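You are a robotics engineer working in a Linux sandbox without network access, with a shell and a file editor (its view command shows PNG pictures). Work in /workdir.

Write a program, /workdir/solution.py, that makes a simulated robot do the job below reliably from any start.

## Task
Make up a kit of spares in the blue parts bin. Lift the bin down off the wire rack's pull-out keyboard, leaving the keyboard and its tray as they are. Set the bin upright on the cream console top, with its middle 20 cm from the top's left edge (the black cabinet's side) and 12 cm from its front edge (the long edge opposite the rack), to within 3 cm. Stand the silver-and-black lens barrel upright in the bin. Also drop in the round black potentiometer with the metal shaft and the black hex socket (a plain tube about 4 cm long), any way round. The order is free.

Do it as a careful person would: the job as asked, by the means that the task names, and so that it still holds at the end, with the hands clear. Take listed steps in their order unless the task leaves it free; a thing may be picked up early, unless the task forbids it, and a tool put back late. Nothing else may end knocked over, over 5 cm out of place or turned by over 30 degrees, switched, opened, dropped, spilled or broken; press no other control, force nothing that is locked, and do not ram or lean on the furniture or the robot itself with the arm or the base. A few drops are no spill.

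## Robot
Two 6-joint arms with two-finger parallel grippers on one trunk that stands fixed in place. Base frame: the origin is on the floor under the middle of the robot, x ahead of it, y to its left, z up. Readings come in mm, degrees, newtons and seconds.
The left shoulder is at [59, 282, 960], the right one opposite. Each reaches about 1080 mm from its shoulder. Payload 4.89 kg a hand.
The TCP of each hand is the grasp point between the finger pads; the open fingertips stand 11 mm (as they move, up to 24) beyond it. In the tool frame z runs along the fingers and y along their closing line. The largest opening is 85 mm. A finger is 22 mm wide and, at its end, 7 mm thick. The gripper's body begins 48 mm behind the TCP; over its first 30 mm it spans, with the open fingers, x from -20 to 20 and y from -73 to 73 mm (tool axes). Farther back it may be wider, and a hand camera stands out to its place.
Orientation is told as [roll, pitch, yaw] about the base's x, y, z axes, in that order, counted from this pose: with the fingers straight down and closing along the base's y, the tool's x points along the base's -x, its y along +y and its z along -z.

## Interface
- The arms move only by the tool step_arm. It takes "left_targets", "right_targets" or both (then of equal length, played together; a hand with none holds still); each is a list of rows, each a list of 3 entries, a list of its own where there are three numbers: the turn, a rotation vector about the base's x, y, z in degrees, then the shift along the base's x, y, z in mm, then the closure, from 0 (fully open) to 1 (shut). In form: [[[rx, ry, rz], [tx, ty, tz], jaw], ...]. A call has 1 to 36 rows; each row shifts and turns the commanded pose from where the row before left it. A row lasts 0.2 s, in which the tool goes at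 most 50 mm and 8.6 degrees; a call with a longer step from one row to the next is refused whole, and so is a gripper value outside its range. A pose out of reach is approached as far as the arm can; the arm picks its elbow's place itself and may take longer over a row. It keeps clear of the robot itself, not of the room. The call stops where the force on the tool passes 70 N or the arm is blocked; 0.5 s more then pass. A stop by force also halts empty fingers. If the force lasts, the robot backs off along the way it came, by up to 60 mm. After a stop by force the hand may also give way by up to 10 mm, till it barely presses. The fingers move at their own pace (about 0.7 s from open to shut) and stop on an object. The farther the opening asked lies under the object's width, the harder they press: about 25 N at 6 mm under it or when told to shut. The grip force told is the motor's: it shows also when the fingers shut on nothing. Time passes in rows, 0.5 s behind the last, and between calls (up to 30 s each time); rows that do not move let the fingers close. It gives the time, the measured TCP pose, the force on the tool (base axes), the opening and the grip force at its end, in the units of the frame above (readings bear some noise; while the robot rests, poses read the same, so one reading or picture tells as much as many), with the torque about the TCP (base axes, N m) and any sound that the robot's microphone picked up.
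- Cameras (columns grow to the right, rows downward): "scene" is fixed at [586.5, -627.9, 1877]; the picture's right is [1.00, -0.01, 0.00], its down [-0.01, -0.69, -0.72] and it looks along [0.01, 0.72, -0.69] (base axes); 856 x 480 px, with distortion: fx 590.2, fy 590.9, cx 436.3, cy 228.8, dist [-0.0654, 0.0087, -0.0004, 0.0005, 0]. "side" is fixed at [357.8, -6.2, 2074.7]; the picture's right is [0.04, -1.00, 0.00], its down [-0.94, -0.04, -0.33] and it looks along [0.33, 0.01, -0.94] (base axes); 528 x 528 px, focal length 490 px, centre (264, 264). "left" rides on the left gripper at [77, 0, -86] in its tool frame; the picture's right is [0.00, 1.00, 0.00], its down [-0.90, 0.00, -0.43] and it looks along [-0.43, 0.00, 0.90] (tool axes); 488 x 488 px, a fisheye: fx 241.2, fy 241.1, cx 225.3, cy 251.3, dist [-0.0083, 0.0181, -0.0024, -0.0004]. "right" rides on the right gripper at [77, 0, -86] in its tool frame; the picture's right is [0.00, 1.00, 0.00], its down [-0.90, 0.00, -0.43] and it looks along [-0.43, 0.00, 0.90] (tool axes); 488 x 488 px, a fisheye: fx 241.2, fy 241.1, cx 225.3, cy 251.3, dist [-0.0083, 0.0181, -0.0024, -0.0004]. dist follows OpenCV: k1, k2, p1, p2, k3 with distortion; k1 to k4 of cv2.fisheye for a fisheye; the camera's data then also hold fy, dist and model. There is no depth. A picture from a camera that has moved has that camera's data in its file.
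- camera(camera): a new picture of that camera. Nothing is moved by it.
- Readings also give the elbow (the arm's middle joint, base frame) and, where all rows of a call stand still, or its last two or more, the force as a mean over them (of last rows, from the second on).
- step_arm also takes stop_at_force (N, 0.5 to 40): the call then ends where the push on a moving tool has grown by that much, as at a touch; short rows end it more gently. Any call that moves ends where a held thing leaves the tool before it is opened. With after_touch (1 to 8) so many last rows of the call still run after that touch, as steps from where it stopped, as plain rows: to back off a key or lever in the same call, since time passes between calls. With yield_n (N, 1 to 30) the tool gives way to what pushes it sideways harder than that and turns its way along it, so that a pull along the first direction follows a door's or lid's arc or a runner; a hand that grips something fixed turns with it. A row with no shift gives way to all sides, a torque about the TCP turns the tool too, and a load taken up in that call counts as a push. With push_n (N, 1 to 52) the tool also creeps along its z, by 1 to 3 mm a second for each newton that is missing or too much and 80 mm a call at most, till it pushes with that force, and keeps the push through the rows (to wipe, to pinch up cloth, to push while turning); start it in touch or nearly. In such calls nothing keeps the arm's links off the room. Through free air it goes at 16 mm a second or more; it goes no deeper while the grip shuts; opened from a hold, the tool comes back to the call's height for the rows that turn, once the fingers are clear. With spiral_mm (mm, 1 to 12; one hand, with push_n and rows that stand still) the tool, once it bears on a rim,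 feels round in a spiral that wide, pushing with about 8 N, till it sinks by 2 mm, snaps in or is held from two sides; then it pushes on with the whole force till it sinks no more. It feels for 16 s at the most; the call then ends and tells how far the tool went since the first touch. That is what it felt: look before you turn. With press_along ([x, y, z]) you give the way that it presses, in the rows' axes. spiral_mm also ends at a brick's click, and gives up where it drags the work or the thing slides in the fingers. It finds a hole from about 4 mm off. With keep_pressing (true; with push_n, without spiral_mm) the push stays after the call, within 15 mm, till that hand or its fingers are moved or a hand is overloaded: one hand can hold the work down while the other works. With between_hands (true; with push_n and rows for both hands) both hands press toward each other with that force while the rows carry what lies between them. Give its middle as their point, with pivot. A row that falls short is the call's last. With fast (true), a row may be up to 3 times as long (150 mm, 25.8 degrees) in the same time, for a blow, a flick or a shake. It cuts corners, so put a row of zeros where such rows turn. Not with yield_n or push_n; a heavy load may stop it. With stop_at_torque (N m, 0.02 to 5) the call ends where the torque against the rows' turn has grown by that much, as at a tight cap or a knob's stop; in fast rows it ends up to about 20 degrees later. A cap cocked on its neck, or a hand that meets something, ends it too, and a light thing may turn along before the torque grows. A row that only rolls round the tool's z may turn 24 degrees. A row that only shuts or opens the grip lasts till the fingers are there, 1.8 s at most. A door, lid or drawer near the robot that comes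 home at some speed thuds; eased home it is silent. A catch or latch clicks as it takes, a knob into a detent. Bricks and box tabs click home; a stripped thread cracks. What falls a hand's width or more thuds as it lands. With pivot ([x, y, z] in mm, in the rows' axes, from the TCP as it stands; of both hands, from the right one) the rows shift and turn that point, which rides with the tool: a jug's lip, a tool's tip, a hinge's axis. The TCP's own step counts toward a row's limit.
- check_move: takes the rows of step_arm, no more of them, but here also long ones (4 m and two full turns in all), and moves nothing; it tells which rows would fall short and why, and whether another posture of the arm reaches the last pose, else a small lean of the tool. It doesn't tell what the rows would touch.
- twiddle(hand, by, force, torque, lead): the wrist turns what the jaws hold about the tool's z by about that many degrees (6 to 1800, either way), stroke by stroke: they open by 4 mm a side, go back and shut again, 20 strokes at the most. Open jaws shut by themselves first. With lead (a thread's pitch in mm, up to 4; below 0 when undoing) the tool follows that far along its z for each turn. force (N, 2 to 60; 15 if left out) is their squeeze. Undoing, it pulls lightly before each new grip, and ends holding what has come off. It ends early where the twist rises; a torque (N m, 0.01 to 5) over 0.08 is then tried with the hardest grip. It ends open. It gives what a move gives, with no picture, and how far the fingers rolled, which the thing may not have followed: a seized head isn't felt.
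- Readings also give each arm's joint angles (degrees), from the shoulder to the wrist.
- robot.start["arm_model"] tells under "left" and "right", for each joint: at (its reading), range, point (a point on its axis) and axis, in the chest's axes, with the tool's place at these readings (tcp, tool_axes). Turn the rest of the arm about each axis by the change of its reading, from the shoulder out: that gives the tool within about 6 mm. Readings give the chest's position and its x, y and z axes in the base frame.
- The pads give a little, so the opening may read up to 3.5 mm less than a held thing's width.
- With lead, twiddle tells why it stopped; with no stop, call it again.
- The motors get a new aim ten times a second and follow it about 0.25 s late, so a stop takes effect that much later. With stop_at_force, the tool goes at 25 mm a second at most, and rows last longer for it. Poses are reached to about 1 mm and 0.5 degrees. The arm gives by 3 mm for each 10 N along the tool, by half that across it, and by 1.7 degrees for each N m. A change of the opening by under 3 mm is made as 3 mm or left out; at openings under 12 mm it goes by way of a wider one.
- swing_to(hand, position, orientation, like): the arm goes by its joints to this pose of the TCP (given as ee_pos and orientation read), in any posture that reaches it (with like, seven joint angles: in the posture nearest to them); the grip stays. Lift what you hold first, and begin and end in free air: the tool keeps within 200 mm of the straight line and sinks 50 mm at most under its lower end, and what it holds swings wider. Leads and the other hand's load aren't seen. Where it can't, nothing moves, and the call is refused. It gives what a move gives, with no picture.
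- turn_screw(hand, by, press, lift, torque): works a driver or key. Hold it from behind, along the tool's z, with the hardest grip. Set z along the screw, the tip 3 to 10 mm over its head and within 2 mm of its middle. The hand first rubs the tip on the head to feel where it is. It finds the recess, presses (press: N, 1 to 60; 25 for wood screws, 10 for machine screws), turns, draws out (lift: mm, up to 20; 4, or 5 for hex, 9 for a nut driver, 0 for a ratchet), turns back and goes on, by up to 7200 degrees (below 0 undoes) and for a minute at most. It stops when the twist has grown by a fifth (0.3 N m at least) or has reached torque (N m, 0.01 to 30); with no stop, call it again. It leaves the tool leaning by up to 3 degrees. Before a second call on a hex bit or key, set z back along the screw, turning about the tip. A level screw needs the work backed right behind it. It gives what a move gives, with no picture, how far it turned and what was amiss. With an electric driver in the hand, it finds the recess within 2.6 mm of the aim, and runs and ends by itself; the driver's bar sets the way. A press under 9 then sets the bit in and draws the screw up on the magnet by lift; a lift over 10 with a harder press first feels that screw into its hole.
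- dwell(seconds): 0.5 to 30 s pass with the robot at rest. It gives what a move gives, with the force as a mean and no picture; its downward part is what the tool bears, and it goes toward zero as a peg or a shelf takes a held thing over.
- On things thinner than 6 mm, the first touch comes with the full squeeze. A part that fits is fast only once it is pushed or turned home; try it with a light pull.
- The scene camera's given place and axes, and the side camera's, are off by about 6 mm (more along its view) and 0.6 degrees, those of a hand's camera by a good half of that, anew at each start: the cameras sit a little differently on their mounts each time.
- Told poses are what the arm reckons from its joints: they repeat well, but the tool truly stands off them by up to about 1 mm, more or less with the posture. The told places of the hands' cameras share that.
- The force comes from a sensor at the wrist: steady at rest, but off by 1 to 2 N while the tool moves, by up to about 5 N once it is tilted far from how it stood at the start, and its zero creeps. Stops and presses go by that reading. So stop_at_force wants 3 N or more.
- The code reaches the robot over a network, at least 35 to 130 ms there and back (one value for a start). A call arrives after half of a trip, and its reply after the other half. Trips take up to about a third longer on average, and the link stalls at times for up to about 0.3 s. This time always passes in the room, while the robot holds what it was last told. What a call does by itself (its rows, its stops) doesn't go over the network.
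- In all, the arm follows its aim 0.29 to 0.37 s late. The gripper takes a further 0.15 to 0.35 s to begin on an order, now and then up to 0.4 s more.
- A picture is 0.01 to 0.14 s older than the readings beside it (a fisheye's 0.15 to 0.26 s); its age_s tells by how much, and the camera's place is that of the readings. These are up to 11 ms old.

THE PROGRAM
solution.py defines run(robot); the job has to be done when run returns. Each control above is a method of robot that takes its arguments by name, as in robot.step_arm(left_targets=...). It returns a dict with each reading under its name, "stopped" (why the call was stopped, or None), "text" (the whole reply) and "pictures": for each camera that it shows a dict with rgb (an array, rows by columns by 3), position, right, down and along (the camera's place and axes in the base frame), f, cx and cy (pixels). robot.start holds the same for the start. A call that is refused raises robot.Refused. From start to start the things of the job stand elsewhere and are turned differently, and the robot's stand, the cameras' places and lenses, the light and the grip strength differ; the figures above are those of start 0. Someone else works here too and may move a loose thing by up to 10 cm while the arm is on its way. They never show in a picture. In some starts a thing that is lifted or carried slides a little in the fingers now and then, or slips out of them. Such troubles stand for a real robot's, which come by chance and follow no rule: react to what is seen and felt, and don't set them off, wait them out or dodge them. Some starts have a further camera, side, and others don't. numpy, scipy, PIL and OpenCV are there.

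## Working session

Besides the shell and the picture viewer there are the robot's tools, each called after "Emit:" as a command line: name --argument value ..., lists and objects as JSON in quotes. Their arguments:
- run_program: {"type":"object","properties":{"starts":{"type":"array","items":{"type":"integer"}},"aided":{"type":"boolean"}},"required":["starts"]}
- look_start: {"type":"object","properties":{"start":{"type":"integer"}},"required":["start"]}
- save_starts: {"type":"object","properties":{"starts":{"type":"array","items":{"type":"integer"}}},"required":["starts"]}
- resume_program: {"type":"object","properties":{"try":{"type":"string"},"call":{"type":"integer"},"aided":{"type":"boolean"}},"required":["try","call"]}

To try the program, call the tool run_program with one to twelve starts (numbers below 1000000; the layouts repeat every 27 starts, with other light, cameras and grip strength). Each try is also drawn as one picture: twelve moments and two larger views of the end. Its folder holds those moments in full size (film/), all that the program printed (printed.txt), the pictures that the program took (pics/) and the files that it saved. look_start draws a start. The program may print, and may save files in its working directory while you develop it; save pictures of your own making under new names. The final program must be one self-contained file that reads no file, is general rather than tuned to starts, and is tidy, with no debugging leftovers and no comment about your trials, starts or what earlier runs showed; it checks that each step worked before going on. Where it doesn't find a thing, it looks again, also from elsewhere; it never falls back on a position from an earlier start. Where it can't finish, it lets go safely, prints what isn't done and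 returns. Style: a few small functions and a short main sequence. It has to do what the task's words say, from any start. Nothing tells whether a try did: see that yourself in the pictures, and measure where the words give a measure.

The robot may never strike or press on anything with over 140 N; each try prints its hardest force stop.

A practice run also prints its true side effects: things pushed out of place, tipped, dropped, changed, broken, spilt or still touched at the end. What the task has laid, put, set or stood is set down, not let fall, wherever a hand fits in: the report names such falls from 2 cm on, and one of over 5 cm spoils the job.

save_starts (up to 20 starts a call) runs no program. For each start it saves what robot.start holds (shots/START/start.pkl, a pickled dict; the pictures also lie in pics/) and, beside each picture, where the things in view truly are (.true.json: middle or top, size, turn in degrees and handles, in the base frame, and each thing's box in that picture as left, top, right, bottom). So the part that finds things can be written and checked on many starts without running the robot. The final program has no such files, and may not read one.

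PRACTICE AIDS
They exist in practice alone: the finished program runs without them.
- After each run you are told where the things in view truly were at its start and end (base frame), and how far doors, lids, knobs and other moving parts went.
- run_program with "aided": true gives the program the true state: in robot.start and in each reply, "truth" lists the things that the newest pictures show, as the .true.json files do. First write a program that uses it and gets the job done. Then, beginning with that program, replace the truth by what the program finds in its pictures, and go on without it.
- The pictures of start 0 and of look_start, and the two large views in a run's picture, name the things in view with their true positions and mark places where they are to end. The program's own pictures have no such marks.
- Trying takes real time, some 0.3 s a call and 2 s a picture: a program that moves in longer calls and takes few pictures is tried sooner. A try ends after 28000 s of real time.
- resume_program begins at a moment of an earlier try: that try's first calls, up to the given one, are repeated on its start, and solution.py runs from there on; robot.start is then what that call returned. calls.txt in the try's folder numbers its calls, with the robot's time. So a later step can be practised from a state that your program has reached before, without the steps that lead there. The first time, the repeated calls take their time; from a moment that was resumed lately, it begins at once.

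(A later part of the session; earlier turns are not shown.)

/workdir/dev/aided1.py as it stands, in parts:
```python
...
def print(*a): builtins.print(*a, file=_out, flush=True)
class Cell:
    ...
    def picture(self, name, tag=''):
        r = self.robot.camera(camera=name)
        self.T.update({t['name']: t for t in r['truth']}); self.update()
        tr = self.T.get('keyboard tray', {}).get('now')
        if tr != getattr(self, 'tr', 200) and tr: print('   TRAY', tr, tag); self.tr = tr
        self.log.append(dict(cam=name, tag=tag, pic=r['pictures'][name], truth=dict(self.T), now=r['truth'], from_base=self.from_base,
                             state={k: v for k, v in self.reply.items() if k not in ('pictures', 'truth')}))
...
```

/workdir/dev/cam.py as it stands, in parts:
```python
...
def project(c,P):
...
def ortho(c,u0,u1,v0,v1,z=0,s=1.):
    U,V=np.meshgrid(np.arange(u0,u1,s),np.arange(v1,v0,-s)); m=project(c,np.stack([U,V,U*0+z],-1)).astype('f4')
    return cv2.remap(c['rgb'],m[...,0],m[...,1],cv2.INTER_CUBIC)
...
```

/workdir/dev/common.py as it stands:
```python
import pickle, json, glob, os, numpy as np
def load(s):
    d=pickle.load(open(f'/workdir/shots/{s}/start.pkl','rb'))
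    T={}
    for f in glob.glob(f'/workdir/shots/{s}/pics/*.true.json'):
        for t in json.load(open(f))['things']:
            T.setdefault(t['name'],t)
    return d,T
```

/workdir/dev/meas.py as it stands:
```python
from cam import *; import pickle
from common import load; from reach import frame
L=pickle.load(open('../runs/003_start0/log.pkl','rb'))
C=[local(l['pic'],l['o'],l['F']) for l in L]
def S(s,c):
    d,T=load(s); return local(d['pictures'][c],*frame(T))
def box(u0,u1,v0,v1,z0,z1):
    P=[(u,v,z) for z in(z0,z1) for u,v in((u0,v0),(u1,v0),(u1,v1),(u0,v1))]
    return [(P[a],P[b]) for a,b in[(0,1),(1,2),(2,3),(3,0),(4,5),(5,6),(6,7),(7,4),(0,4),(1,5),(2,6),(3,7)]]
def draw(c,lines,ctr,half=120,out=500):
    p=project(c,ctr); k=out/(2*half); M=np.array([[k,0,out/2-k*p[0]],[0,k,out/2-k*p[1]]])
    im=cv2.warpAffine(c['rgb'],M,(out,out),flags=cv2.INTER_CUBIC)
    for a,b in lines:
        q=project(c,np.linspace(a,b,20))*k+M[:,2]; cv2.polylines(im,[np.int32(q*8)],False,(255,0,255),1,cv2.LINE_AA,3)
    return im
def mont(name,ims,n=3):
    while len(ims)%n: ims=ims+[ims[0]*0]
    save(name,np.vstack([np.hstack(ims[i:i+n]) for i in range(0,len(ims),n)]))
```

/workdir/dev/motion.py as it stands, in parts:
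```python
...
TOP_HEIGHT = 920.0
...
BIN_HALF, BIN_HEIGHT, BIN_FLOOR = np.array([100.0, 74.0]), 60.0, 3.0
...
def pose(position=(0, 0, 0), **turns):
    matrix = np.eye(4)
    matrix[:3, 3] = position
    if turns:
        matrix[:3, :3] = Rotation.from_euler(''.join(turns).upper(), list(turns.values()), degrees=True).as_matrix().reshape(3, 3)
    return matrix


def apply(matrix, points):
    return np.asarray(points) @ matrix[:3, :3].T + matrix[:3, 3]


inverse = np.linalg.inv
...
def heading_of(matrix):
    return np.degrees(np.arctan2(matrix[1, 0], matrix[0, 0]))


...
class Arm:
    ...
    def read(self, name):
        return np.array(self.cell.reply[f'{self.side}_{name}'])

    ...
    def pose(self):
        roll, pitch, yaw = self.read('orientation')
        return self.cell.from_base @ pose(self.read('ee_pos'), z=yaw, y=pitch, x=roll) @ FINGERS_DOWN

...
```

```bash
cd /workdir; grep -h -E "TRAY|TROUBLE|plan|bin arm" runs/006_*/out.txt | cut -c1-150; echo; sed -n 5,14p runs/006_start10/out.txt | cut -c1-150
```

```text
bin arm left [[-0.82, 0.0, 0.57, 0.0], [0.0, 1.0, 0.0, -73.0], [-0.57, 0.0, -0.82, 46.0]]
plan socket (110, 10, 0, 15, 2, 2) 0.8
plan potentiometer (65, 20, -5, 44, -8, -8) 40.3
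   TRAY 196.7 lens
plan lens (15, 0, 0, 37, 15, 22) -39.9
bin arm left [[-0.91, 0.0, 0.42, 0.0], [0.0, 1.0, 0.0, -73.0], [-0.42, 0.0, -0.91, 46.0]]
plan socket (110, 10, 0, 15, 2, 2) 0.8
plan potentiometer (155, 10, -12, 23, -5, -5) 24.4
   TRAY 197.2 lens
plan lens (90, 30, 0, 37, 15, 15) -31.6
bin arm right [[-1.0, 0.0, 0.0, 0.0], [0.0, 1.0, 0.0, -73.0], [-0.0, 0.0, -1.0, 46.0]]
plan socket (110, 10, 0, 15, 3, 3) 0.2
plan potentiometer (-25, -10, 12, 23, -4, -4) 23.4
   TRAY 198.8 lens
plan lens (90, 15, 0, 37, 9, 15) -31.4
bin arm left [[-0.94, 0.0, 0.34, 0.0], [0.0, 1.0, 0.0, -73.0], [-0.34, 0.0, -0.94, 46.0]]
plan socket (110, 10, 0, 15, 2, 2) 0.7
plan potentiometer (155, 10, -12, 23, -5, -5) 24.2
   TRAY 196.4 lens
plan lens (15, 30, 0, 37, 21, 21) -34.3

bin arm left [[-0.82, 0.0, 0.57, 0.0], [0.0, 1.0, 0.0, -73.0], [-0.57, 0.0, -0.82, 46.0]]
at wall [400. 291. 358.] w 35.6 gf 0.0 F [ 0.6 -0.2  0.3] Tq [0.06 0.08 0.  ] None []
shut [400. 291. 358.] w 2.8 gf 25.5 F [0.9 0.1 0.2] Tq [ 0.03  0.03 -0.03] None []
lifted [400. 291. 403.] w 2.8 gf 25.4 F [ 1.1  0.3 -1.6] Tq [-0.1   0.19 -0.08] None []
   seen bin [400. 368. 361.] 0 t 36.0
over goal [201.  47. 116.] w 2.8 gf 25.2 F [ 0.6 -0.5 -0.9] Tq [ 0.05  0.18 -0.02] None []
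   seen bin [201. 121.  63.] 0 t 43.3
down [200.  47.  60.] w 2.8 gf 25.4 F [ 0.7  0.2 -1.3] Tq [-0.06  0.16 -0.05] stopped in row 5 (left hand): the force on the tool changed by as much a
  err [-0.1 -0.  13.7]
   seen bin [200. 121.   1.] 0 t 49.8
```

```bash
cd /workdir/dev; cat > data.py <<'E'
from meas import *
import glob, sys
from motion import pose, apply, inverse
def loc(c,M):
    c=dict(c); c['position']=apply(M,c['position'])
    for k in('right','down','along'): c[k]=M[:3,:3]@c[k]
    return c
def logs(pat='00[56]_*'):
    for f in sorted(glob.glob(f'/workdir/runs/{pat}/log.pkl')):
        yield f.split('/')[-2],pickle.load(open(f,'rb'))
E
python3 -c "
from data import *
np.set_printoptions(precision=2,suppress=True,linewidth=200)
def col(c,P):
    p=np.round(project(c,P)).astype(int); h,w=c['rgb'].shape[:2]
    p=p[(p[:,0]>0)&(p[:,0]<w)&(p[:,1]>0)&(p[:,1]<h)]
    if len(p)<len(P)*.7: return np.full(3,np.nan)
    m=np.median(c['rgb'][p[:,1],p[:,0]],0)+1.; return np.array([m.max(),np.log(m[0]/m[1]),np.log(m[2]/m[1])])
G=lambda u0,u1,v0,v1,z:np.array([(u,v,z) for u in np.linspace(u0,u1,8) for v in np.linspace(v0,v1,8)])
for cam in['scene','side','left','right']:
    A=[]
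    for s in range(40):
        c=S(s,cam); A.append(np.r_[col(c,G(30,280,20,150,0)),col(c,G(100,500,-90,-30,0)),col(c,G(340,460,340,420,322))])
    A=np.array(A); print(cam); print(np.nanpercentile(A,[0,10,50,90,100],axis=0))
for n,L in logs():
    print(n,*[col(loc(l['pic'],l['from_base']),P) for l in L[:1] for P in(G(30,280,20,150,0),G(560,600,190,230,0),G(100,250,300,400,0),G(460,570,55,100,0),G(335,355,255,275,5),G(450,480,290,320,10))])
"
```

```text
scene
[[164.5   -0.08  -0.17  38.    -0.34  -0.38 110.    -0.47   0.54]
 [174.    -0.01  -0.14  58.6   -0.19  -0.31 118.9   -0.45   0.57]
 [194.5    0.02  -0.11 138.5    0.07  -0.14 134.    -0.38   0.62]
 [230.5    0.07  -0.07 214.9    0.15  -0.07 160.    -0.29   0.68]
 [249.     0.1   -0.03 231.     0.17   0.07 180.    -0.27   0.7 ]]
side
[[155.5   -0.07  -0.18 115.    -0.24  -0.36 112.    -0.32   0.37]
 [184.95  -0.01  -0.14 132.65   0.04  -0.19 124.    -0.28   0.45]
 [210.75   0.03  -0.1  164.25   0.11  -0.16 147.    -0.21   0.5 ]
 [242.05   0.06  -0.06 197.95   0.15  -0.11 167.95  -0.14   0.56]
 [256.     0.08   0.   254.5    0.17   0.09 214.    -0.12   0.61]]
left
[[171.    -0.04  -0.18 142.     0.06  -0.26  38.    -0.39  -0.08]
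 [200.75  -0.    -0.13 159.75   0.1   -0.2   44.75  -0.35   0.  ]
 [229.     0.02  -0.1  198.75   0.13  -0.16 103.75  -0.18   0.31]
 [255.25   0.06  -0.04 234.75   0.18  -0.11 181.75   0.04   0.61]
 [256.     0.09  -0.01 254.     0.22  -0.07 212.5    0.06   0.67]]
right
[[158.    -0.01  -0.18  32.5   -0.29  -0.46   1.    -0.38  -0.69]
 [178.25   0.    -0.16  38.9   -0.26  -0.38   1.    -0.3    0.  ]
 [205.5    0.03  -0.13  84.5   -0.12  -0.32   2.25   0.     0.  ]
 [238.75   0.08  -0.08 118.25   0.13  -0.15 141.65   0.23   0.62]
 [256.     0.12   0.   243.     0.19  -0.13 213.     0.69   0.69]]
005_start0 [221.5    0.11  -0.15] [200.5    0.12  -0.14] [176.     0.1   -0.14] [256.     0.06  -0.03] [129.     0.09  -0.03] [90.5   0.19 -0.09]
006_start10 [229.     0.01  -0.07] [220.     0.03  -0.1 ] [176.5    0.01  -0.08] [243.    -0.03   0.02] [139.    -0.    -0.01] [104.5    0.12  -0.07]
006_start3 [216.     0.02  -0.12] [196.5    0.04  -0.13] [165.     0.    -0.11] [247.   0.  -0.] [127.     0.    -0.03] [91.    0.13 -0.1 ]
006_start4 [256.   0.   0.] [249.     0.01  -0.09] [225.    -0.03  -0.08] [256.   0.   0.] [163.    -0.04   0.01] [107.5    0.1   -0.05]
006_start5 [189.     0.03  -0.09] [182.     0.04  -0.09] [128.5    0.02  -0.08] [221.     0.     0.01] [108.     0.01   0.03] [77.    0.09 -0.07]
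```

```bash
cd /workdir/dev; python3 -c "
from data import *
ims=[]
for n,L in logs():
    if n in('005_start0','006_start3'): continue
    sel=[l for l in L if l['tag']=='socket'][:3]+[l for l in L if l['tag']=='socketpre'][:1]
    for l in sel:
        c=loc(l['pic'],l['from_base']); print(n,l['tag'],c['position'].round())
        ims.append(ortho(c,480,680,170,370,0,.667)[:300,:300])
    for l in [[l for l in L if l['tag']=='lens'][0],[l for l in L if l['tag']=='final'][0]]:
        c=loc(l['pic'],l['from_base']); p=apply(l['from_base'],l['truth']['focus lens']['centre']).astype(int)
        if l['tag']=='final': p=np.array([200,120])
        ims.append(ortho(c,p[0]-100,p[0]+100,p[1]-90,p[1]+110,0,.667)[:300,:300])
mont('m0.jpg',ims,6)
"
```

```text
006_start10 socket [478.  90. 192.]
006_start10 socket [571.  82. 192.]
006_start10 socket [444. 111. 191.]
006_start10 socketpre [574. 133. 168.]
006_start4 socket [478.  93. 192.]
006_start4 socket [572.  85. 191.]
006_start4 socket [445. 112. 191.]
006_start4 socketpre [575. 135. 167.]
006_start5 socket [493.  88. 190.]
006_start5 socket [586.  89. 192.]
006_start5 socket [418. 141. 190.]
006_start5 socketpre [575. 136. 167.]
```

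View /workdir/v/m0.jpg

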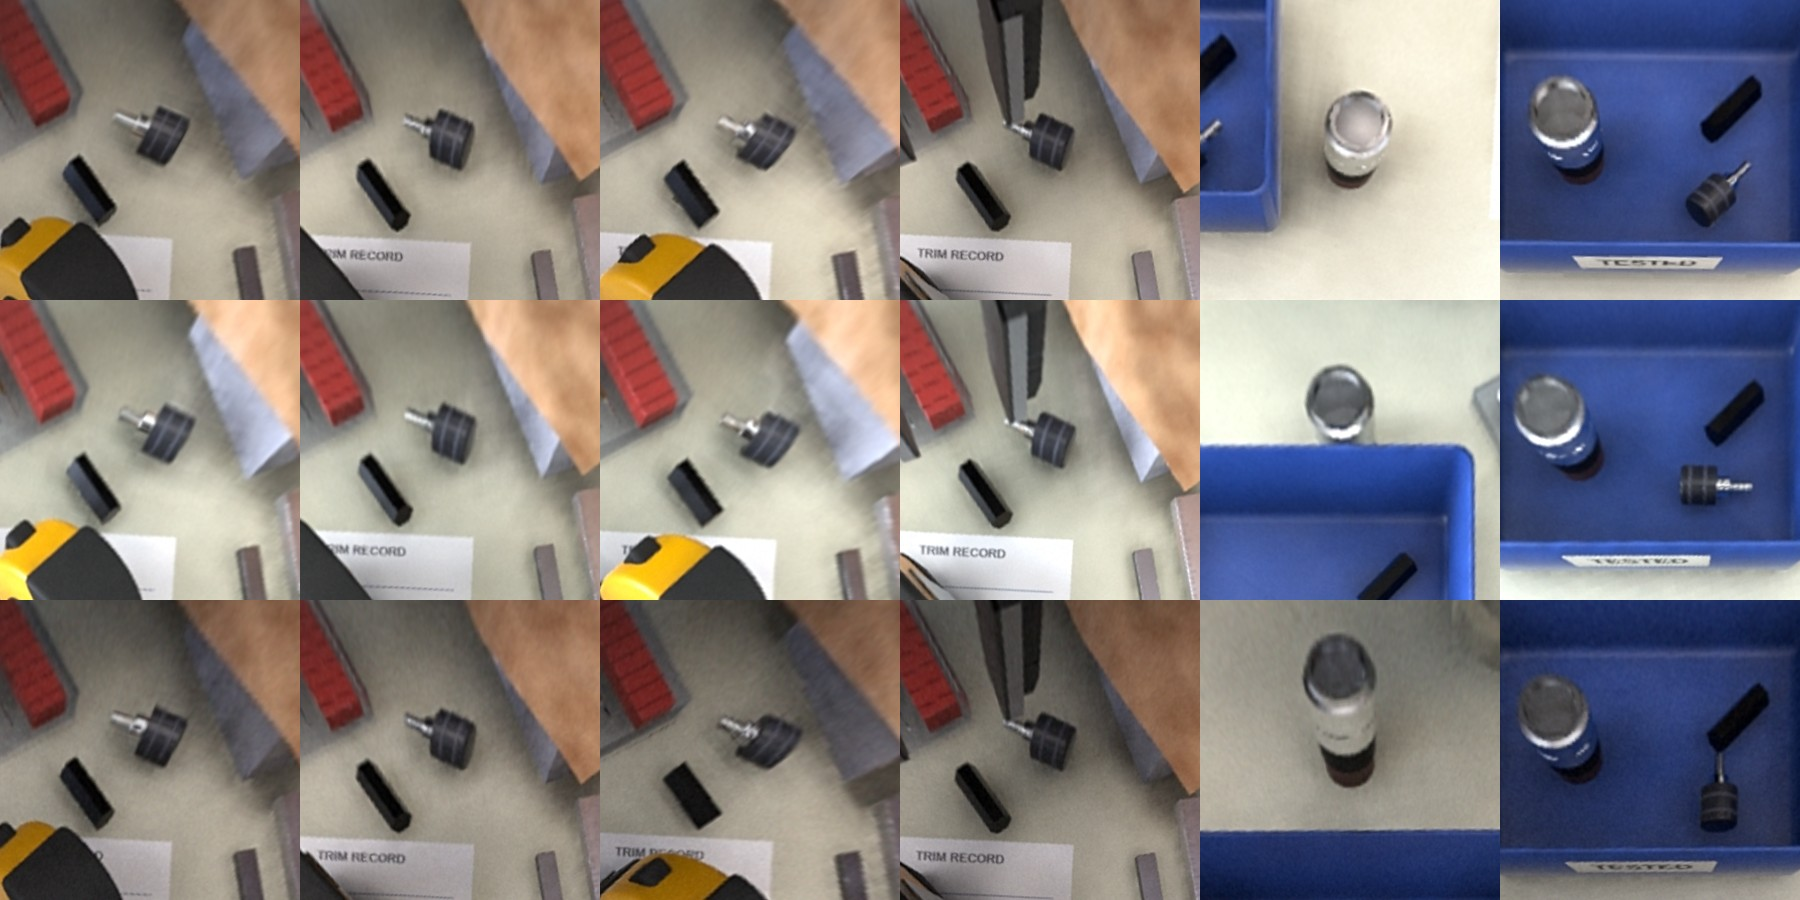

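```bash
cd /workdir/dev; cat > vis.py <<'E'
from motion import *
TOP_SIZE = (930, 490)
BIN_HALF = np.array([100.0, 74.0])
def ramp(values, zero, one):
    return np.clip((values - zero) / (one - zero), 0, 1)

class View:
    def __init__(self, picture, from_base):
        self.rgb, self.eye = picture['rgb'], apply(from_base, picture['position'])
        self.axes = np.array([picture[k] for k in ('right', 'down', 'along')]) @ from_base[:3, :3].T
        self.focal = np.array([picture['f'], picture.get('fy', picture['f'])])
        self.centre = np.array([picture['cx'], picture['cy']])
        self.fisheye, self.dist = picture.get('model') == 'fisheye', np.array(picture.get('dist', np.zeros(5)), float)

    def pixels(self, points):
        x, y, z = np.moveaxis((points - self.eye) @ self.axes.T, -1, 0)
        off = np.hypot(x, y) + 1e-9
        angle = np.arctan2(off, z)
        radius = angle if self.fisheye else np.tan(np.minimum(angle, 1.1))
        radius = radius * np.polyval([*self.dist[3 if self.fisheye else 1::-1], 1], radius ** 2)
        return self.centre + self.focal * np.stack([x, y], -1) * (radius / off)[..., None]

    def rays(self, pixels):
        undistort = cv2.fisheye.undistortPoints if self.fisheye else cv2.undistortPoints
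        flat = undistort(((pixels - self.centre) / self.focal)[:, None], np.eye(3), self.dist)[:, 0]
        return unit(np.c_[flat, np.ones(len(flat))] @ self.axes)

    def colours(self, points):
        pixels = self.pixels(points).astype(np.float32)
        return cv2.remap(self.rgb, pixels, None, cv2.INTER_LINEAR)

def unit(vectors):
    return vectors / np.linalg.norm(vectors, axis=-1, keepdims=True)

def grid(xs, ys, z=0.0):
    return np.stack(np.broadcast_arrays(xs[None], ys[:, None], z), -1)

def tones(rgb):
    red, green, blue = np.moveaxis(np.log(rgb.astype(np.float32) + 8), -1, 0)
    return green, red - green, blue - green

def cream_edge(view, inner, outer):
    (light, red, blue), (light_out, red_out, _) = tones(view.colours(inner)), tones(view.colours(outer))
    cream = (light > 4.75) & (np.abs(red - 0.03) < 0.13) & (np.abs(blue + 0.09) < 0.14) & (light_out > np.log(9))
    return cream * ramp(light - light_out + 2 * (np.maximum(red_out, -0.03) - red), 0, 0.35)

def find_top(pictures):
    views, step, half = [View(p, pose((0, 0, -TOP_HEIGHT))) for p in pictures], 8, 150
    span, middle = step * np.arange(-half, half + 1.0), (500, 0, 0)
    ground = grid(span, span) + middle
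    headings = np.arange(0, 360, 15)
    edges = [sum(cream_edge(v, ground + n, ground - n) for v in views) for n in (apply(pose(z=h), (0, 10, 0)) for h in headings)]
    best = (0, None)
    for heading in np.arange(0, 360, 1.5):
        spots = (apply(pose(z=heading), grid(span, span))[..., :2] / step + half).astype(np.float32)
        index = round(heading / 15)
        front, back, left, right = (cv2.remap(edges[(index + turn) % 24].astype(np.float32), spots, None, cv2.INTER_LINEAR) for turn in (0, 12, 18, 6))
        score = cv2.blur(front - back, (100, 1), anchor=(0, 0)) + 0.7 * cv2.blur(left - right, (1, 40), anchor=(0, 0))
        score -= 0.3 * cv2.blur(front, (15, 1), anchor=(14, 0)) + 0.3 * cv2.blur(left, (1, 15), anchor=(0, 14))
        row, column = np.unravel_index(score.argmax(), score.shape)
        if score.max() > best[0]:
            best = score.max(), pose(np.add(middle, (0, 0, TOP_HEIGHT)), z=heading) @ pose((span[column], span[row], 0))
    return best

def refine_top(pictures, top):
    views = [View(p, inverse(top)) for p in pictures]
    along = np.linspace(0.02, 1, 60)[:, None]
    line = np.stack([along * (800, 0, 0), along * (0, 330, 0)])
    inward = np.array([[(0, 1, 0)], [(1, 0, 0)]])
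    shift = lambda v: pose((v[0], v[1], 0), z=v[2] / 8)
    guess = np.zeros(3)
    for gap in (12, 4):
        misfit = lambda v: -sum(cream_edge(view, apply(shift(v), line + g * inward), apply(shift(v), line - g * inward)).mean() for view in views for g in (gap, gap / 2, gap / 4))
        fit = descend(misfit, guess, gap)
        guess = fit.x
    return -fit.fun / 3 / len(views), top @ shift(guess)

def descend(misfit, guess, size):
    simplex = guess + size * np.vstack([np.zeros(len(guess)), np.eye(len(guess))])
    return optimize.minimize(misfit, guess, method='Nelder-Mead', options=dict(initial_simplex=simplex, xatol=0.3, fatol=1))
E
cat > t_top.py <<'E'
from data import *; import time
from vis import *
def true_top(T):
    c=T['console top']; return pose(c['top'],z=c['yaw'])@pose((-300,-170,0))
def err(top,tt):
    e=inverse(tt)@top; return np.r_[e[:2,3],heading_of(e)].round(1)
if __name__=='__main__':
  for s in range(40):
    d,T=load(s); tt=true_top(T); t=time.time()
    pics=[p for k,p in d['pictures'].items() if k!='side']
    sc,top=find_top(pics); q,t2=refine_top(pics,top)
    print(s,round(sc,2),err(top,tt),round(q,2),err(t2,tt),round(time.time()-t,1))
  for n,L in logs():
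    tt=inverse(L[0]['from_base'])
    for l in L[:4]:
        q,t2=refine_top([l['pic']],tt@pose((8,-7,0),z=1)); print(n,l['cam'],apply(l['from_base'],l['pic']['position']).round(),round(q,2),err(t2,tt))
E
python3 t_top.py
```

```text
0 3.94 [-5. -3. -0.] 0.64 [-2. -5. -0.] 2.6
1 3.93 [ 5. -2. -0.] 0.57 [-1. -2. -0.] 2.6
2 3.6 [-3. -0. -0.] 0.5 [-0. -0. -0.] 2.6
3 3.83 [-3. -8. -0.] 0.63 [ 0. -5. -0.] 2.8
4 2.34 [-20.  -2.  -0.] 0.43 [-24.  -2.  -0.] 2.7
5 4.16 [-0.  5. -0.] 0.58 [-1. -1.  0.] 2.8
6 3.31 [-8. -3. -0.] 0.51 [-7. -2. -0.] 2.7
7 3.55 [ 5. -2. -0.] 0.6 [ 5. -1. -0.] 2.6
8 4.4 [-0. -4. -0.] 0.58 [-0.  1. -0.] 3.0
9 2.94 [ 5. -8. -0.] 0.38 [ 6. -2. -1.] 2.8
10 4.46 [-5. -4. -0.] 0.6 [-7. -4. -0.] 2.8
11 3.8 [-0. -3. -0.] 0.58 [ 1. -3. -0.] 2.9
12 2.29 [ 4. -2. -0.] 0.31 [ 11. -10.  -0.] 2.8
13 3.45 [-8. -8. -0.] 0.41 [ -2. -11.   0.] 2.8
14 3.58 [-11.  -5.  -0.] 0.41 [-3. -4.  0.] 3.0
15 2.98 [18.  2. -2.] 0.46 [ 12. -11.  -0.] 2.9
16 3.12 [-5. -3. -0.] 0.54 [-1. -2. -0.] 2.9
17 3.44 [-4.  5. -2.] 0.44 [ 2.  2. -0.] 3.0
18 3.53 [-19.  -2.  -0.] 0.46 [-8. -5.  0.] 3.0
19 3.71 [-11.  -8.  -0.] 0.53 [-2. -9.  0.] 3.0
20 3.52 [ 3. -4. -0.] 0.46 [ 9.  1. -0.] 3.0
21 3.62 [ 8. -3. -0.] 0.57 [0. 2. 0.] 2.6
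22 3.46 [ 5. -8. -0.] 0.49 [ 1. -0. -0.] 2.9
23 3.89 [-3. -8. -0.] 0.54 [-1. -2. -0.] 2.8
24 3.19 [-4.  5. -2.] 0.56 [-3. -8. -0.] 2.8
25 3.86 [-3. -5. -0.] 0.55 [-1.  3. -0.] 2.8
26 3.77 [-9.  4. -2.] 0.49 [-6. -4. -0.] 2.8
27 3.46 [  3. -11.  -0.] 0.54 [  2. -16.   0.] 2.8
28 3.91 [-12.  13.  -2.] 0.64 [-5.  8. -0.] 2.9
29 3.22 [-3. -8. -0.] 0.5 [-2. -9. -0.] 2.8
30 3.02 [-3. -8. -0.] 0.45 [-2. -6. -0.] 2.7
31 2.39 [-12.  -2.  -0.] 0.26 [ -4. -12.   0.] 2.8
32 3.69 [-8. -3. -0.] 0.5 [-4. -4.  0.] 2.8
33 3.53 [-10.  14.  -2.] 0.52 [-4.  5. -0.] 2.8
34 4.34 [-3. -2. -0.] 0.64 [ 2.  1. -0.] 2.8
35 3.98 [ 8.  4. -0.] 0.63 [ 0. -1.  0.] 2.8
36 3.95 [-3. -8. -0.] 0.53 [-2.  2. -0.] 2.8
37 3.93 [-5. -4. -0.] 0.67 [-2. -3.  0.] 2.8
38 4.37 [-8. -3. -0.] 0.5 [-7. -3.  0.] 2.7
39 3.13 [-28.  -2.  -0.] 0.43 [-23.  -4.  -0.] 2.8
005_start0 right [ 300. -190.  522.] 0.91 [-1. -8. -0.]
005_start0 scene [ 708. -330.  957.] 0.54 [-4. -7. -0.]
005_start0 right [199.  51. 208.] 0.5 [-2. -2.  0.]
005_start0 right [410.  58. 208.] 0.16 [17.  1. -0.]
006_start10 right [ 299. -193.  522.] 0.95 [-2. -8.  0.]
006_start10 scene [1183. -312. 1066.] 0.75 [-6. -4.  0.]
006_start10 right [197.  48. 207.] 0.64 [-0.  2. -0.]
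006_start10 right [411.  56. 209.] 0.18 [34.  2. -0.]
006_start3 right [ 301. -190.  522.] 0.78 [-2. -0.  0.]
006_start3 scene [1137. -346. 1058.] 0.62 [ 0. -6.  1.]
006_start3 right [207.  51. 208.] 0.58 [1. 3. 0.]
006_start3 right [414.  57. 209.] 0.16 [9. 3. 0.]
006_start4 right [ 299. -190.  522.] 0.93 [-2. -7.  0.]
006_start4 scene [ 632. -537. 1349.] 0.36 [ 21. -10.   1.]
006_start4 right [230.  55. 208.] 0.56 [0. 4. 0.]
006_start4 right [416.  56. 208.] 0.18 [18.  3.  0.]
006_start5 right [ 300. -190.  522.] 0.92 [-5. -2.  0.]
006_start5 scene [1114. -146. 1188.] 0.77 [10. 10. -0.]
006_start5 right [216.  52. 208.] 0.65 [-1. -2.  0.]
006_start5 right [425.  54. 208.] 0.17 [ 4. -6.  0.]
```

```bash
cd /workdir/dev; cat >> vis.py <<'E'

def blueness(rgb):
    light, red, blue = tones(rgb)
    return ramp(blue - np.maximum(red, 0), 0.2, 0.35)

def circle(count):
    angles = np.linspace(0, 2 * np.pi, count, endpoint=False) + np.pi / count
    return np.c_[np.cos(angles), np.sin(angles)]

def bin_ring(height, half=None, corner=12):
    half = BIN_HALF if half is None else half
    return np.c_[np.sign(circle(16)) * (half - corner) + corner * circle(16), np.full(16, height)]

def blue_outline(view):
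    mask = (blueness(cv2.GaussianBlur(view.rgb, (0, 0), 0.8)) > 0.5).astype(np.uint8)
    outlines, _ = cv2.findContours(mask, cv2.RETR_EXTERNAL, cv2.CHAIN_APPROX_SIMPLE)
    largest = max(outlines, key=cv2.contourArea, default=None)
    if largest is None or cv2.contourArea(largest) < 1200:
        return None
    rays = view.rays(largest[:, 0].astype(float))
    middle = unit(rays.min(0) + rays.max(0))
    across = unit(np.cross(middle, view.axes[1]))
    ways = circle(36) @ [across, np.cross(middle, across)]
    extent = lambda rays: np.arctan((rays @ ways.T / (rays @ middle)[:, None]).max(0))
    return view.eye, middle, extent, extent(rays) + 0.5 / view.focal[0]
E
cat > t_bin.py <<'E'
from data import *; import time
from vis import *
np.set_printoptions(precision=1,suppress=True,linewidth=200)
groups=[]
for n,L in logs():
    ls=[l for l in L if l['tag']=='bin']; 
    for g in (ls[:2],[l for l in L if l['tag']=='final']+ls[2:3]):
        t=g[0]['truth']['parts bin']; M=g[0]['from_base']; p=apply(M,t['top'])
        groups.append((n,[blue_outline(View(l['pic'],M)) for l in g],p,t['yaw']+heading_of(M)))
def res(d):
    out=[]
    for n,os,p,h in groups:
        B=pose(p,z=h,x=d[6] if p[2]>100 else 0)@pose((0,0,-4))
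        pts=apply(B,np.vstack([bin_ring(0,d[0:2],d[5]),bin_ring(d[4],d[2:4],d[5])]))
        for eye,mid,ext,obs in os: out.append((ext(pts-eye)-obs)*np.linalg.norm(p-eye))
    return np.concatenate(out)
f=optimize.least_squares(res,[100,74,100,74,60,12,4],loss='cauchy',f_scale=2); print(f.x); print(np.abs(f.fun.reshape(-1,36)).mean(1)); print(np.abs(f.fun.reshape(-1,36)).max(1))
ims=[]
for n,L in logs('006_start[45]'):
    for l in [l for l in L if l['tag']=='bin'][:2]+[l for l in L if l['tag']=='binpre'][:1]+[l for l in L if l['tag']=='binheld'][2:3]:
        im=l['pic']['rgb'].copy(); b=blueness(cv2.GaussianBlur(im,(0,0),.8))>.5
        cv2.drawContours(im,cv2.findContours(b.astype('u1'),0,1)[0],-1,(255,255,0),1); ims.append(cv2.resize(im,(420,420)))
mont('m0.jpg',ims,4)
E
python3 t_bin.py
```

```text
[99.7 71.7 97.9 73.4 60.3  7.6  4.7]
[2.6 2.7 1.9 1.6 2.4 1.6 1.8 1.3 1.5 1.8 1.3 1.4 1.2 0.8 1.1 1.8 1.9 2.2 2.1 1.7 3.1 2.5 2.  2.4 3.1]
[9.2 9.2 4.2 5.2 6.2 6.5 4.2 4.7 2.9 3.6 6.3 3.4 4.6 1.6 2.5 4.2 4.4 6.1 3.8 5.1 5.2 5.  4.8 5.6 6.7]
```

View /workdir/v/m0.jpg

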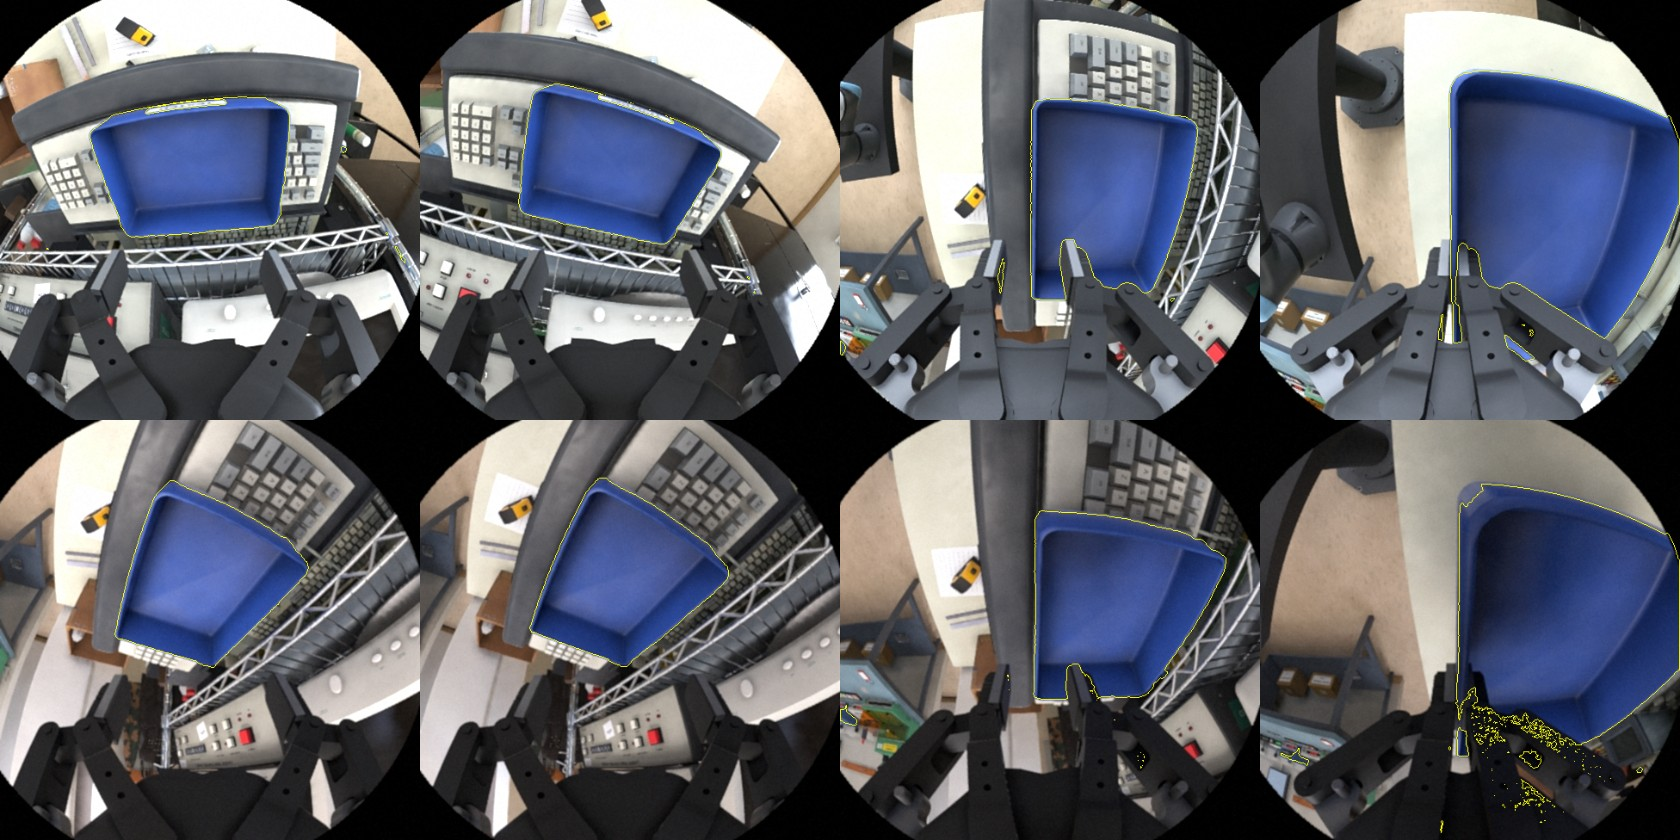

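```bash
cd /workdir/dev; python3 - <<'E'
s=open('vis.py').read()
s=s.replace("""    light, red, blue = tones(rgb)
    return ramp(blue - np.maximum(red, 0), 0.2, 0.35)""","""    red, green, blue = np.moveaxis(rgb.astype(np.float32), -1, 0)
    return ramp((blue - np.maximum(red, green)) / (blue + 40), 0.12, 0.24)""")
s=s.replace("BIN_HALF = np.array([100.0, 74.0])","BIN_HALF = np.array([100.0, 73.0])").replace("corner=12","corner=10")
s+='''
def fit_bin(views, guess=None):
    outlines = [o for o in map(blue_outline, views) if o]
    shell = np.vstack([bin_ring(0), bin_ring(BIN_HEIGHT)])
    place = lambda v: pose(v[:3], z=v[3], x=v[4], y=v[5])
    def misses(v):
        points = apply(place(v), shell)
        return np.concatenate([(extent(points - eye) - seen) * 300 for eye, _, extent, seen in outlines] + [v[4:] * (0.1, 0.3)])
    eye, middle, _, seen = outlines[0]
    start = eye + middle * 95 / np.tan(seen.mean()) - (0, 0, 30)
    fits = [optimize.least_squares(misses, [*start, h, 0, 0], loss='soft_l1') for h in (0, 45, 90, 135)]
    fit = optimize.least_squares(misses, min(fits, key=lambda f: f.cost).x, loss='cauchy')
    return np.median(np.abs(fit.fun)), np.abs(fit.fun).max(), place(fit.x), fit.x
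'''
open('vis.py','w').write(s)
E
cat > t_bin.py <<'E'
from data import *; import time
from vis import *
np.set_printoptions(precision=1,suppress=True,linewidth=200)
groups=[]
for n,L in logs():
    ls=[l for l in L if l['tag']=='bin']; pre=[l for l in L if l['tag']=='binpre']; fin=[l for l in L if l['tag']=='final']
    for name,g in (('2',ls[:2]),('2+pre',ls[:2]+pre[:1]),('pre',pre[:1]),('1',ls[:1]),('surv',L[:2]),('down1',ls[2:3]),('fin',fin)):
        t=g[0]['truth']['parts bin']; M=g[0]['from_base']; p=apply(M,t['top']); t0=time.time()
        m,mx,B,v=fit_bin([View(l['pic'],M) for l in g])
        v[3]=(v[3]+90)%180-90; s=np.sign(B[0,0])
        print(n,name,round(m,1),round(mx,1),apply(B,(0,0,4))-p,'wall',apply(B,(0,-73*s,60))-apply(pose(p,x=4.5*(p[2]>100)),(0,-73,56)),v[3:]*(1,s,s),round(time.time()-t0,1))
    if len(fin): groups.append([blue_outline(View(l['pic'],M)) for l in fin]); groups.append([blue_outline(View(l['pic'],M)) for l in ls[:2]])
def res(d):
    out=[]
    for i,os in enumerate(groups):
        v=d[6+6*i:12+6*i]; B=pose(v[:3],z=v[3],x=v[4]*(i%2),y=0*v[5])
        pts=apply(B,np.vstack([bin_ring(0,d[0:2],d[5]),bin_ring(d[4],d[2:4],d[5])]))
        for eye,mid,ext,obs in os: out.append((ext(pts-eye)-obs)*250)
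    return np.concatenate(out)
f=optimize.least_squares(res,[100,74,100,74,60,12]+[200,120,0,0,0,0,400,368,316,0,4,0]*(len(groups)//2),loss='cauchy',f_scale=1); print(f.x.reshape(-1,6))
E
python3 t_bin.py
```

```text
005_start0 2 0.6 3.7 [-2.5 -4.2  3.7] wall [-0.3 -4.7  2.9] [0.7 5.1 1.3] 0.0
005_start0 2+pre 0.8 5.4 [-2.6 -3.4  2.9] wall [-0.6 -3.6  2.4] [0.9 4.9 0.7] 0.1
005_start0 pre 0.5 3.9 [-3.  -2.8  2.3] wall [-0.9 -2.6  2.6] [1.  4.3 0.7] 0.1
005_start0 1 0.4 2.8 [-2.9 -3.5  3.1] wall [-0.8 -3.3  3.4] [1.1 4.3 0.6] 0.0
005_start0 surv 0.6 20.2 [ 0.7 -8.2  3.4] wall [ 1.4 -5.2  7.8] [ 0.8  1.1 -0.3] 0.0
005_start0 down1 0.4 3.7 [-3.7 -2.2  3.2] wall [-3.4 -2.5  2.7] [-0.2  0.3  0.6] 0.0
005_start0 fin 0.5 5.4 [1.1 0.5 1.3] wall [ 1.7 -1.  -0.8] [0.3 1.6 0.3] 0.0
006_start10 2 0.9 4.0 [-0.3 -1.4 -0.4] wall [-0.2 -1.   0.1] [ 0.4  4.1 -0.4] 0.0
006_start10 2+pre 0.9 5.2 [-1.1 -1.8 -0. ] wall [ 0.9 -2.  -0.3] [0.8 4.7 0.9] 0.0
006_start10 pre 0.4 3.8 [-1.9 -1.7  0.2] wall [ 0.3 -1.3  0.7] [0.9 4.1 1. ] 0.0
006_start10 1 0.6 3.6 [ 0.2 -3.2  1.8] wall [ 2.1 -3.6  1.2] [0.5 5.  1.2] 0.0
006_start10 surv 1.6 12.8 [ -4.9  -4.3 -32.8] wall [-73.8  79.1 -22.2] [-75.7  -8.  -24.4] 0.1
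006_start10 down1 0.3 3.5 [-2.8 -0.7 -0.4] wall [-2.5 -0.9 -0.6] [-0.5  0.1  1. ] 0.0
006_start10 fin 0.7 6.7 [-1.3  0.3 -2.2] wall [-2.5 -0.  -2.8] [-0.4  0.4 -0.7] 0.0
006_start3 2 0.7 4.5 [ 0.5 -1.4  0.6] wall [ 1.2 -2.1 -0.4] [0.4 5.3 0.1] 0.0
006_start3 2+pre 0.8 4.1 [-0.2 -2.   0.7] wall [ 0.7 -2.4  0.1] [0.4 5.  0.4] 0.0
006_start3 pre 0.4 4.0 [-1.1 -2.2  0.5] wall [-0.1 -2.7 -0.3] [0.4 5.1 0.5] 0.0
006_start3 1 0.7 3.4 [-0.8 -2.1  1.9] wall [ 0.6 -1.9  2.1] [0.6 4.4 0.7] 0.0
006_start3 surv 1.9 13.7 [  0.9   3.4 -33.2] wall [-71.7  81.2 -26.7] [-74.3  -3.5 -21.2] 0.0
006_start3 down1 0.4 3.3 [-1.6  0.3  1.1] wall [-1.1 -0.8 -0.3] [-0.2  1.1  0.8] 0.0
006_start3 fin 0.6 5.7 [-0.5  1.2 -1.8] wall [-0.8  0.5 -2.6] [ 0.1  0.6 -0.4] 0.0
006_start4 2 0.5 4.1 [-0.4  4.  -1.6] wall [-0.4  2.8 -3.5] [-0.   5.9  0.1] 0.0
006_start4 2+pre 1.1 7.9 [-0.1  3.3 -1.9] wall [-0.1  2.6 -3.1] [ 0.2  5.3 -0.2] 0.1
006_start4 pre 0.4 2.2 [ 1.2 -0.7 -0.8] wall [ 2.1 -1.7 -2.4] [-0.1  5.7  1.1] 0.0
006_start4 1 0.3 4.4 [-0.2  3.9 -1.4] wall [ 0.9  2.5 -3.5] [0.3 6.1 0.7] 0.0
006_start4 surv 1.1 33.6 [-11.3   3.1  -4.4] wall [ 2.2  6.  -2. ] [6.7 2.5 4.9] 0.1
006_start4 down1 0.2 2.8 [-0.5  3.1 -2.8] wall [-0.1  2.1 -4.1] [ 0.5  1.  -0.3] 0.0
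006_start4 fin 0.5 5.9 [-1.2  2.5 -2.9] wall [-2.1  1.1 -4.8] [-0.2  1.4 -0.7] 0.0
006_start5 2 0.5 4.7 [-0.1  1.7  4.1] wall [0.  1.4 3.5] [ 0.5  4.9 -0.5] 0.0
006_start5 2+pre 0.9 5.4 [0.9 1.1 4.5] wall [2.6 0.8 4.1] [1.  4.8 0.3] 0.1
006_start5 pre 0.8 5.9 [1.6 0.6 4. ] wall [ 3.8 -0.6  2. ] [1.1 6.  0.6] 0.0
006_start5 1 0.5 4.1 [0.3 2.  4.3] wall [0.4 1.6 3.8] [ 0.6  4.9 -0.7] 0.0
006_start5 surv 0.7 14.7 [ 1.6 17.7 -4.5] wall [-4.1 20.5 -0.8] [-3.   1.7 -2. ] 0.0
006_start5 down1 0.3 4.2 [1.8 3.5 2.4] wall [3.4 3.2 1.9] [0.5 0.4 1. ] 0.0
006_start5 fin 0.6 6.9 [ 1.  -2.7  1.8] wall [ 1.  -3.9  0.2] [ 0.3  1.3 -0.4] 0.0
[[   98.8    73.8    99.5    74.1    54.8     9.8]
 [  201.8   121.8     6.5     0.2 -1882.5 -6050. ]
 [  395.4   362.8   323.1     0.6     4.9  1413. ]
 [  198.1   121.4     2.4    -0.1  6350.7   988. ]
 [  398.1   365.    319.3     0.3     4.7  8223.1]
 [  199.9   122.6     2.9     0.2 -1723.6 -1045.5]
 [  398.6   365.5   321.2     0.3     4.3   454.9]
 [  198.4   123.9     2.      0.1 -3527.6  3521.8]
 [  399.6   370.    319.4    -0.3     5.1   828.3]
 [  200.    119.      6.7     0.5 -1638.4 -3293.9]
 [  399.5   367.2   325.      1.      4.8    91.8]]
```

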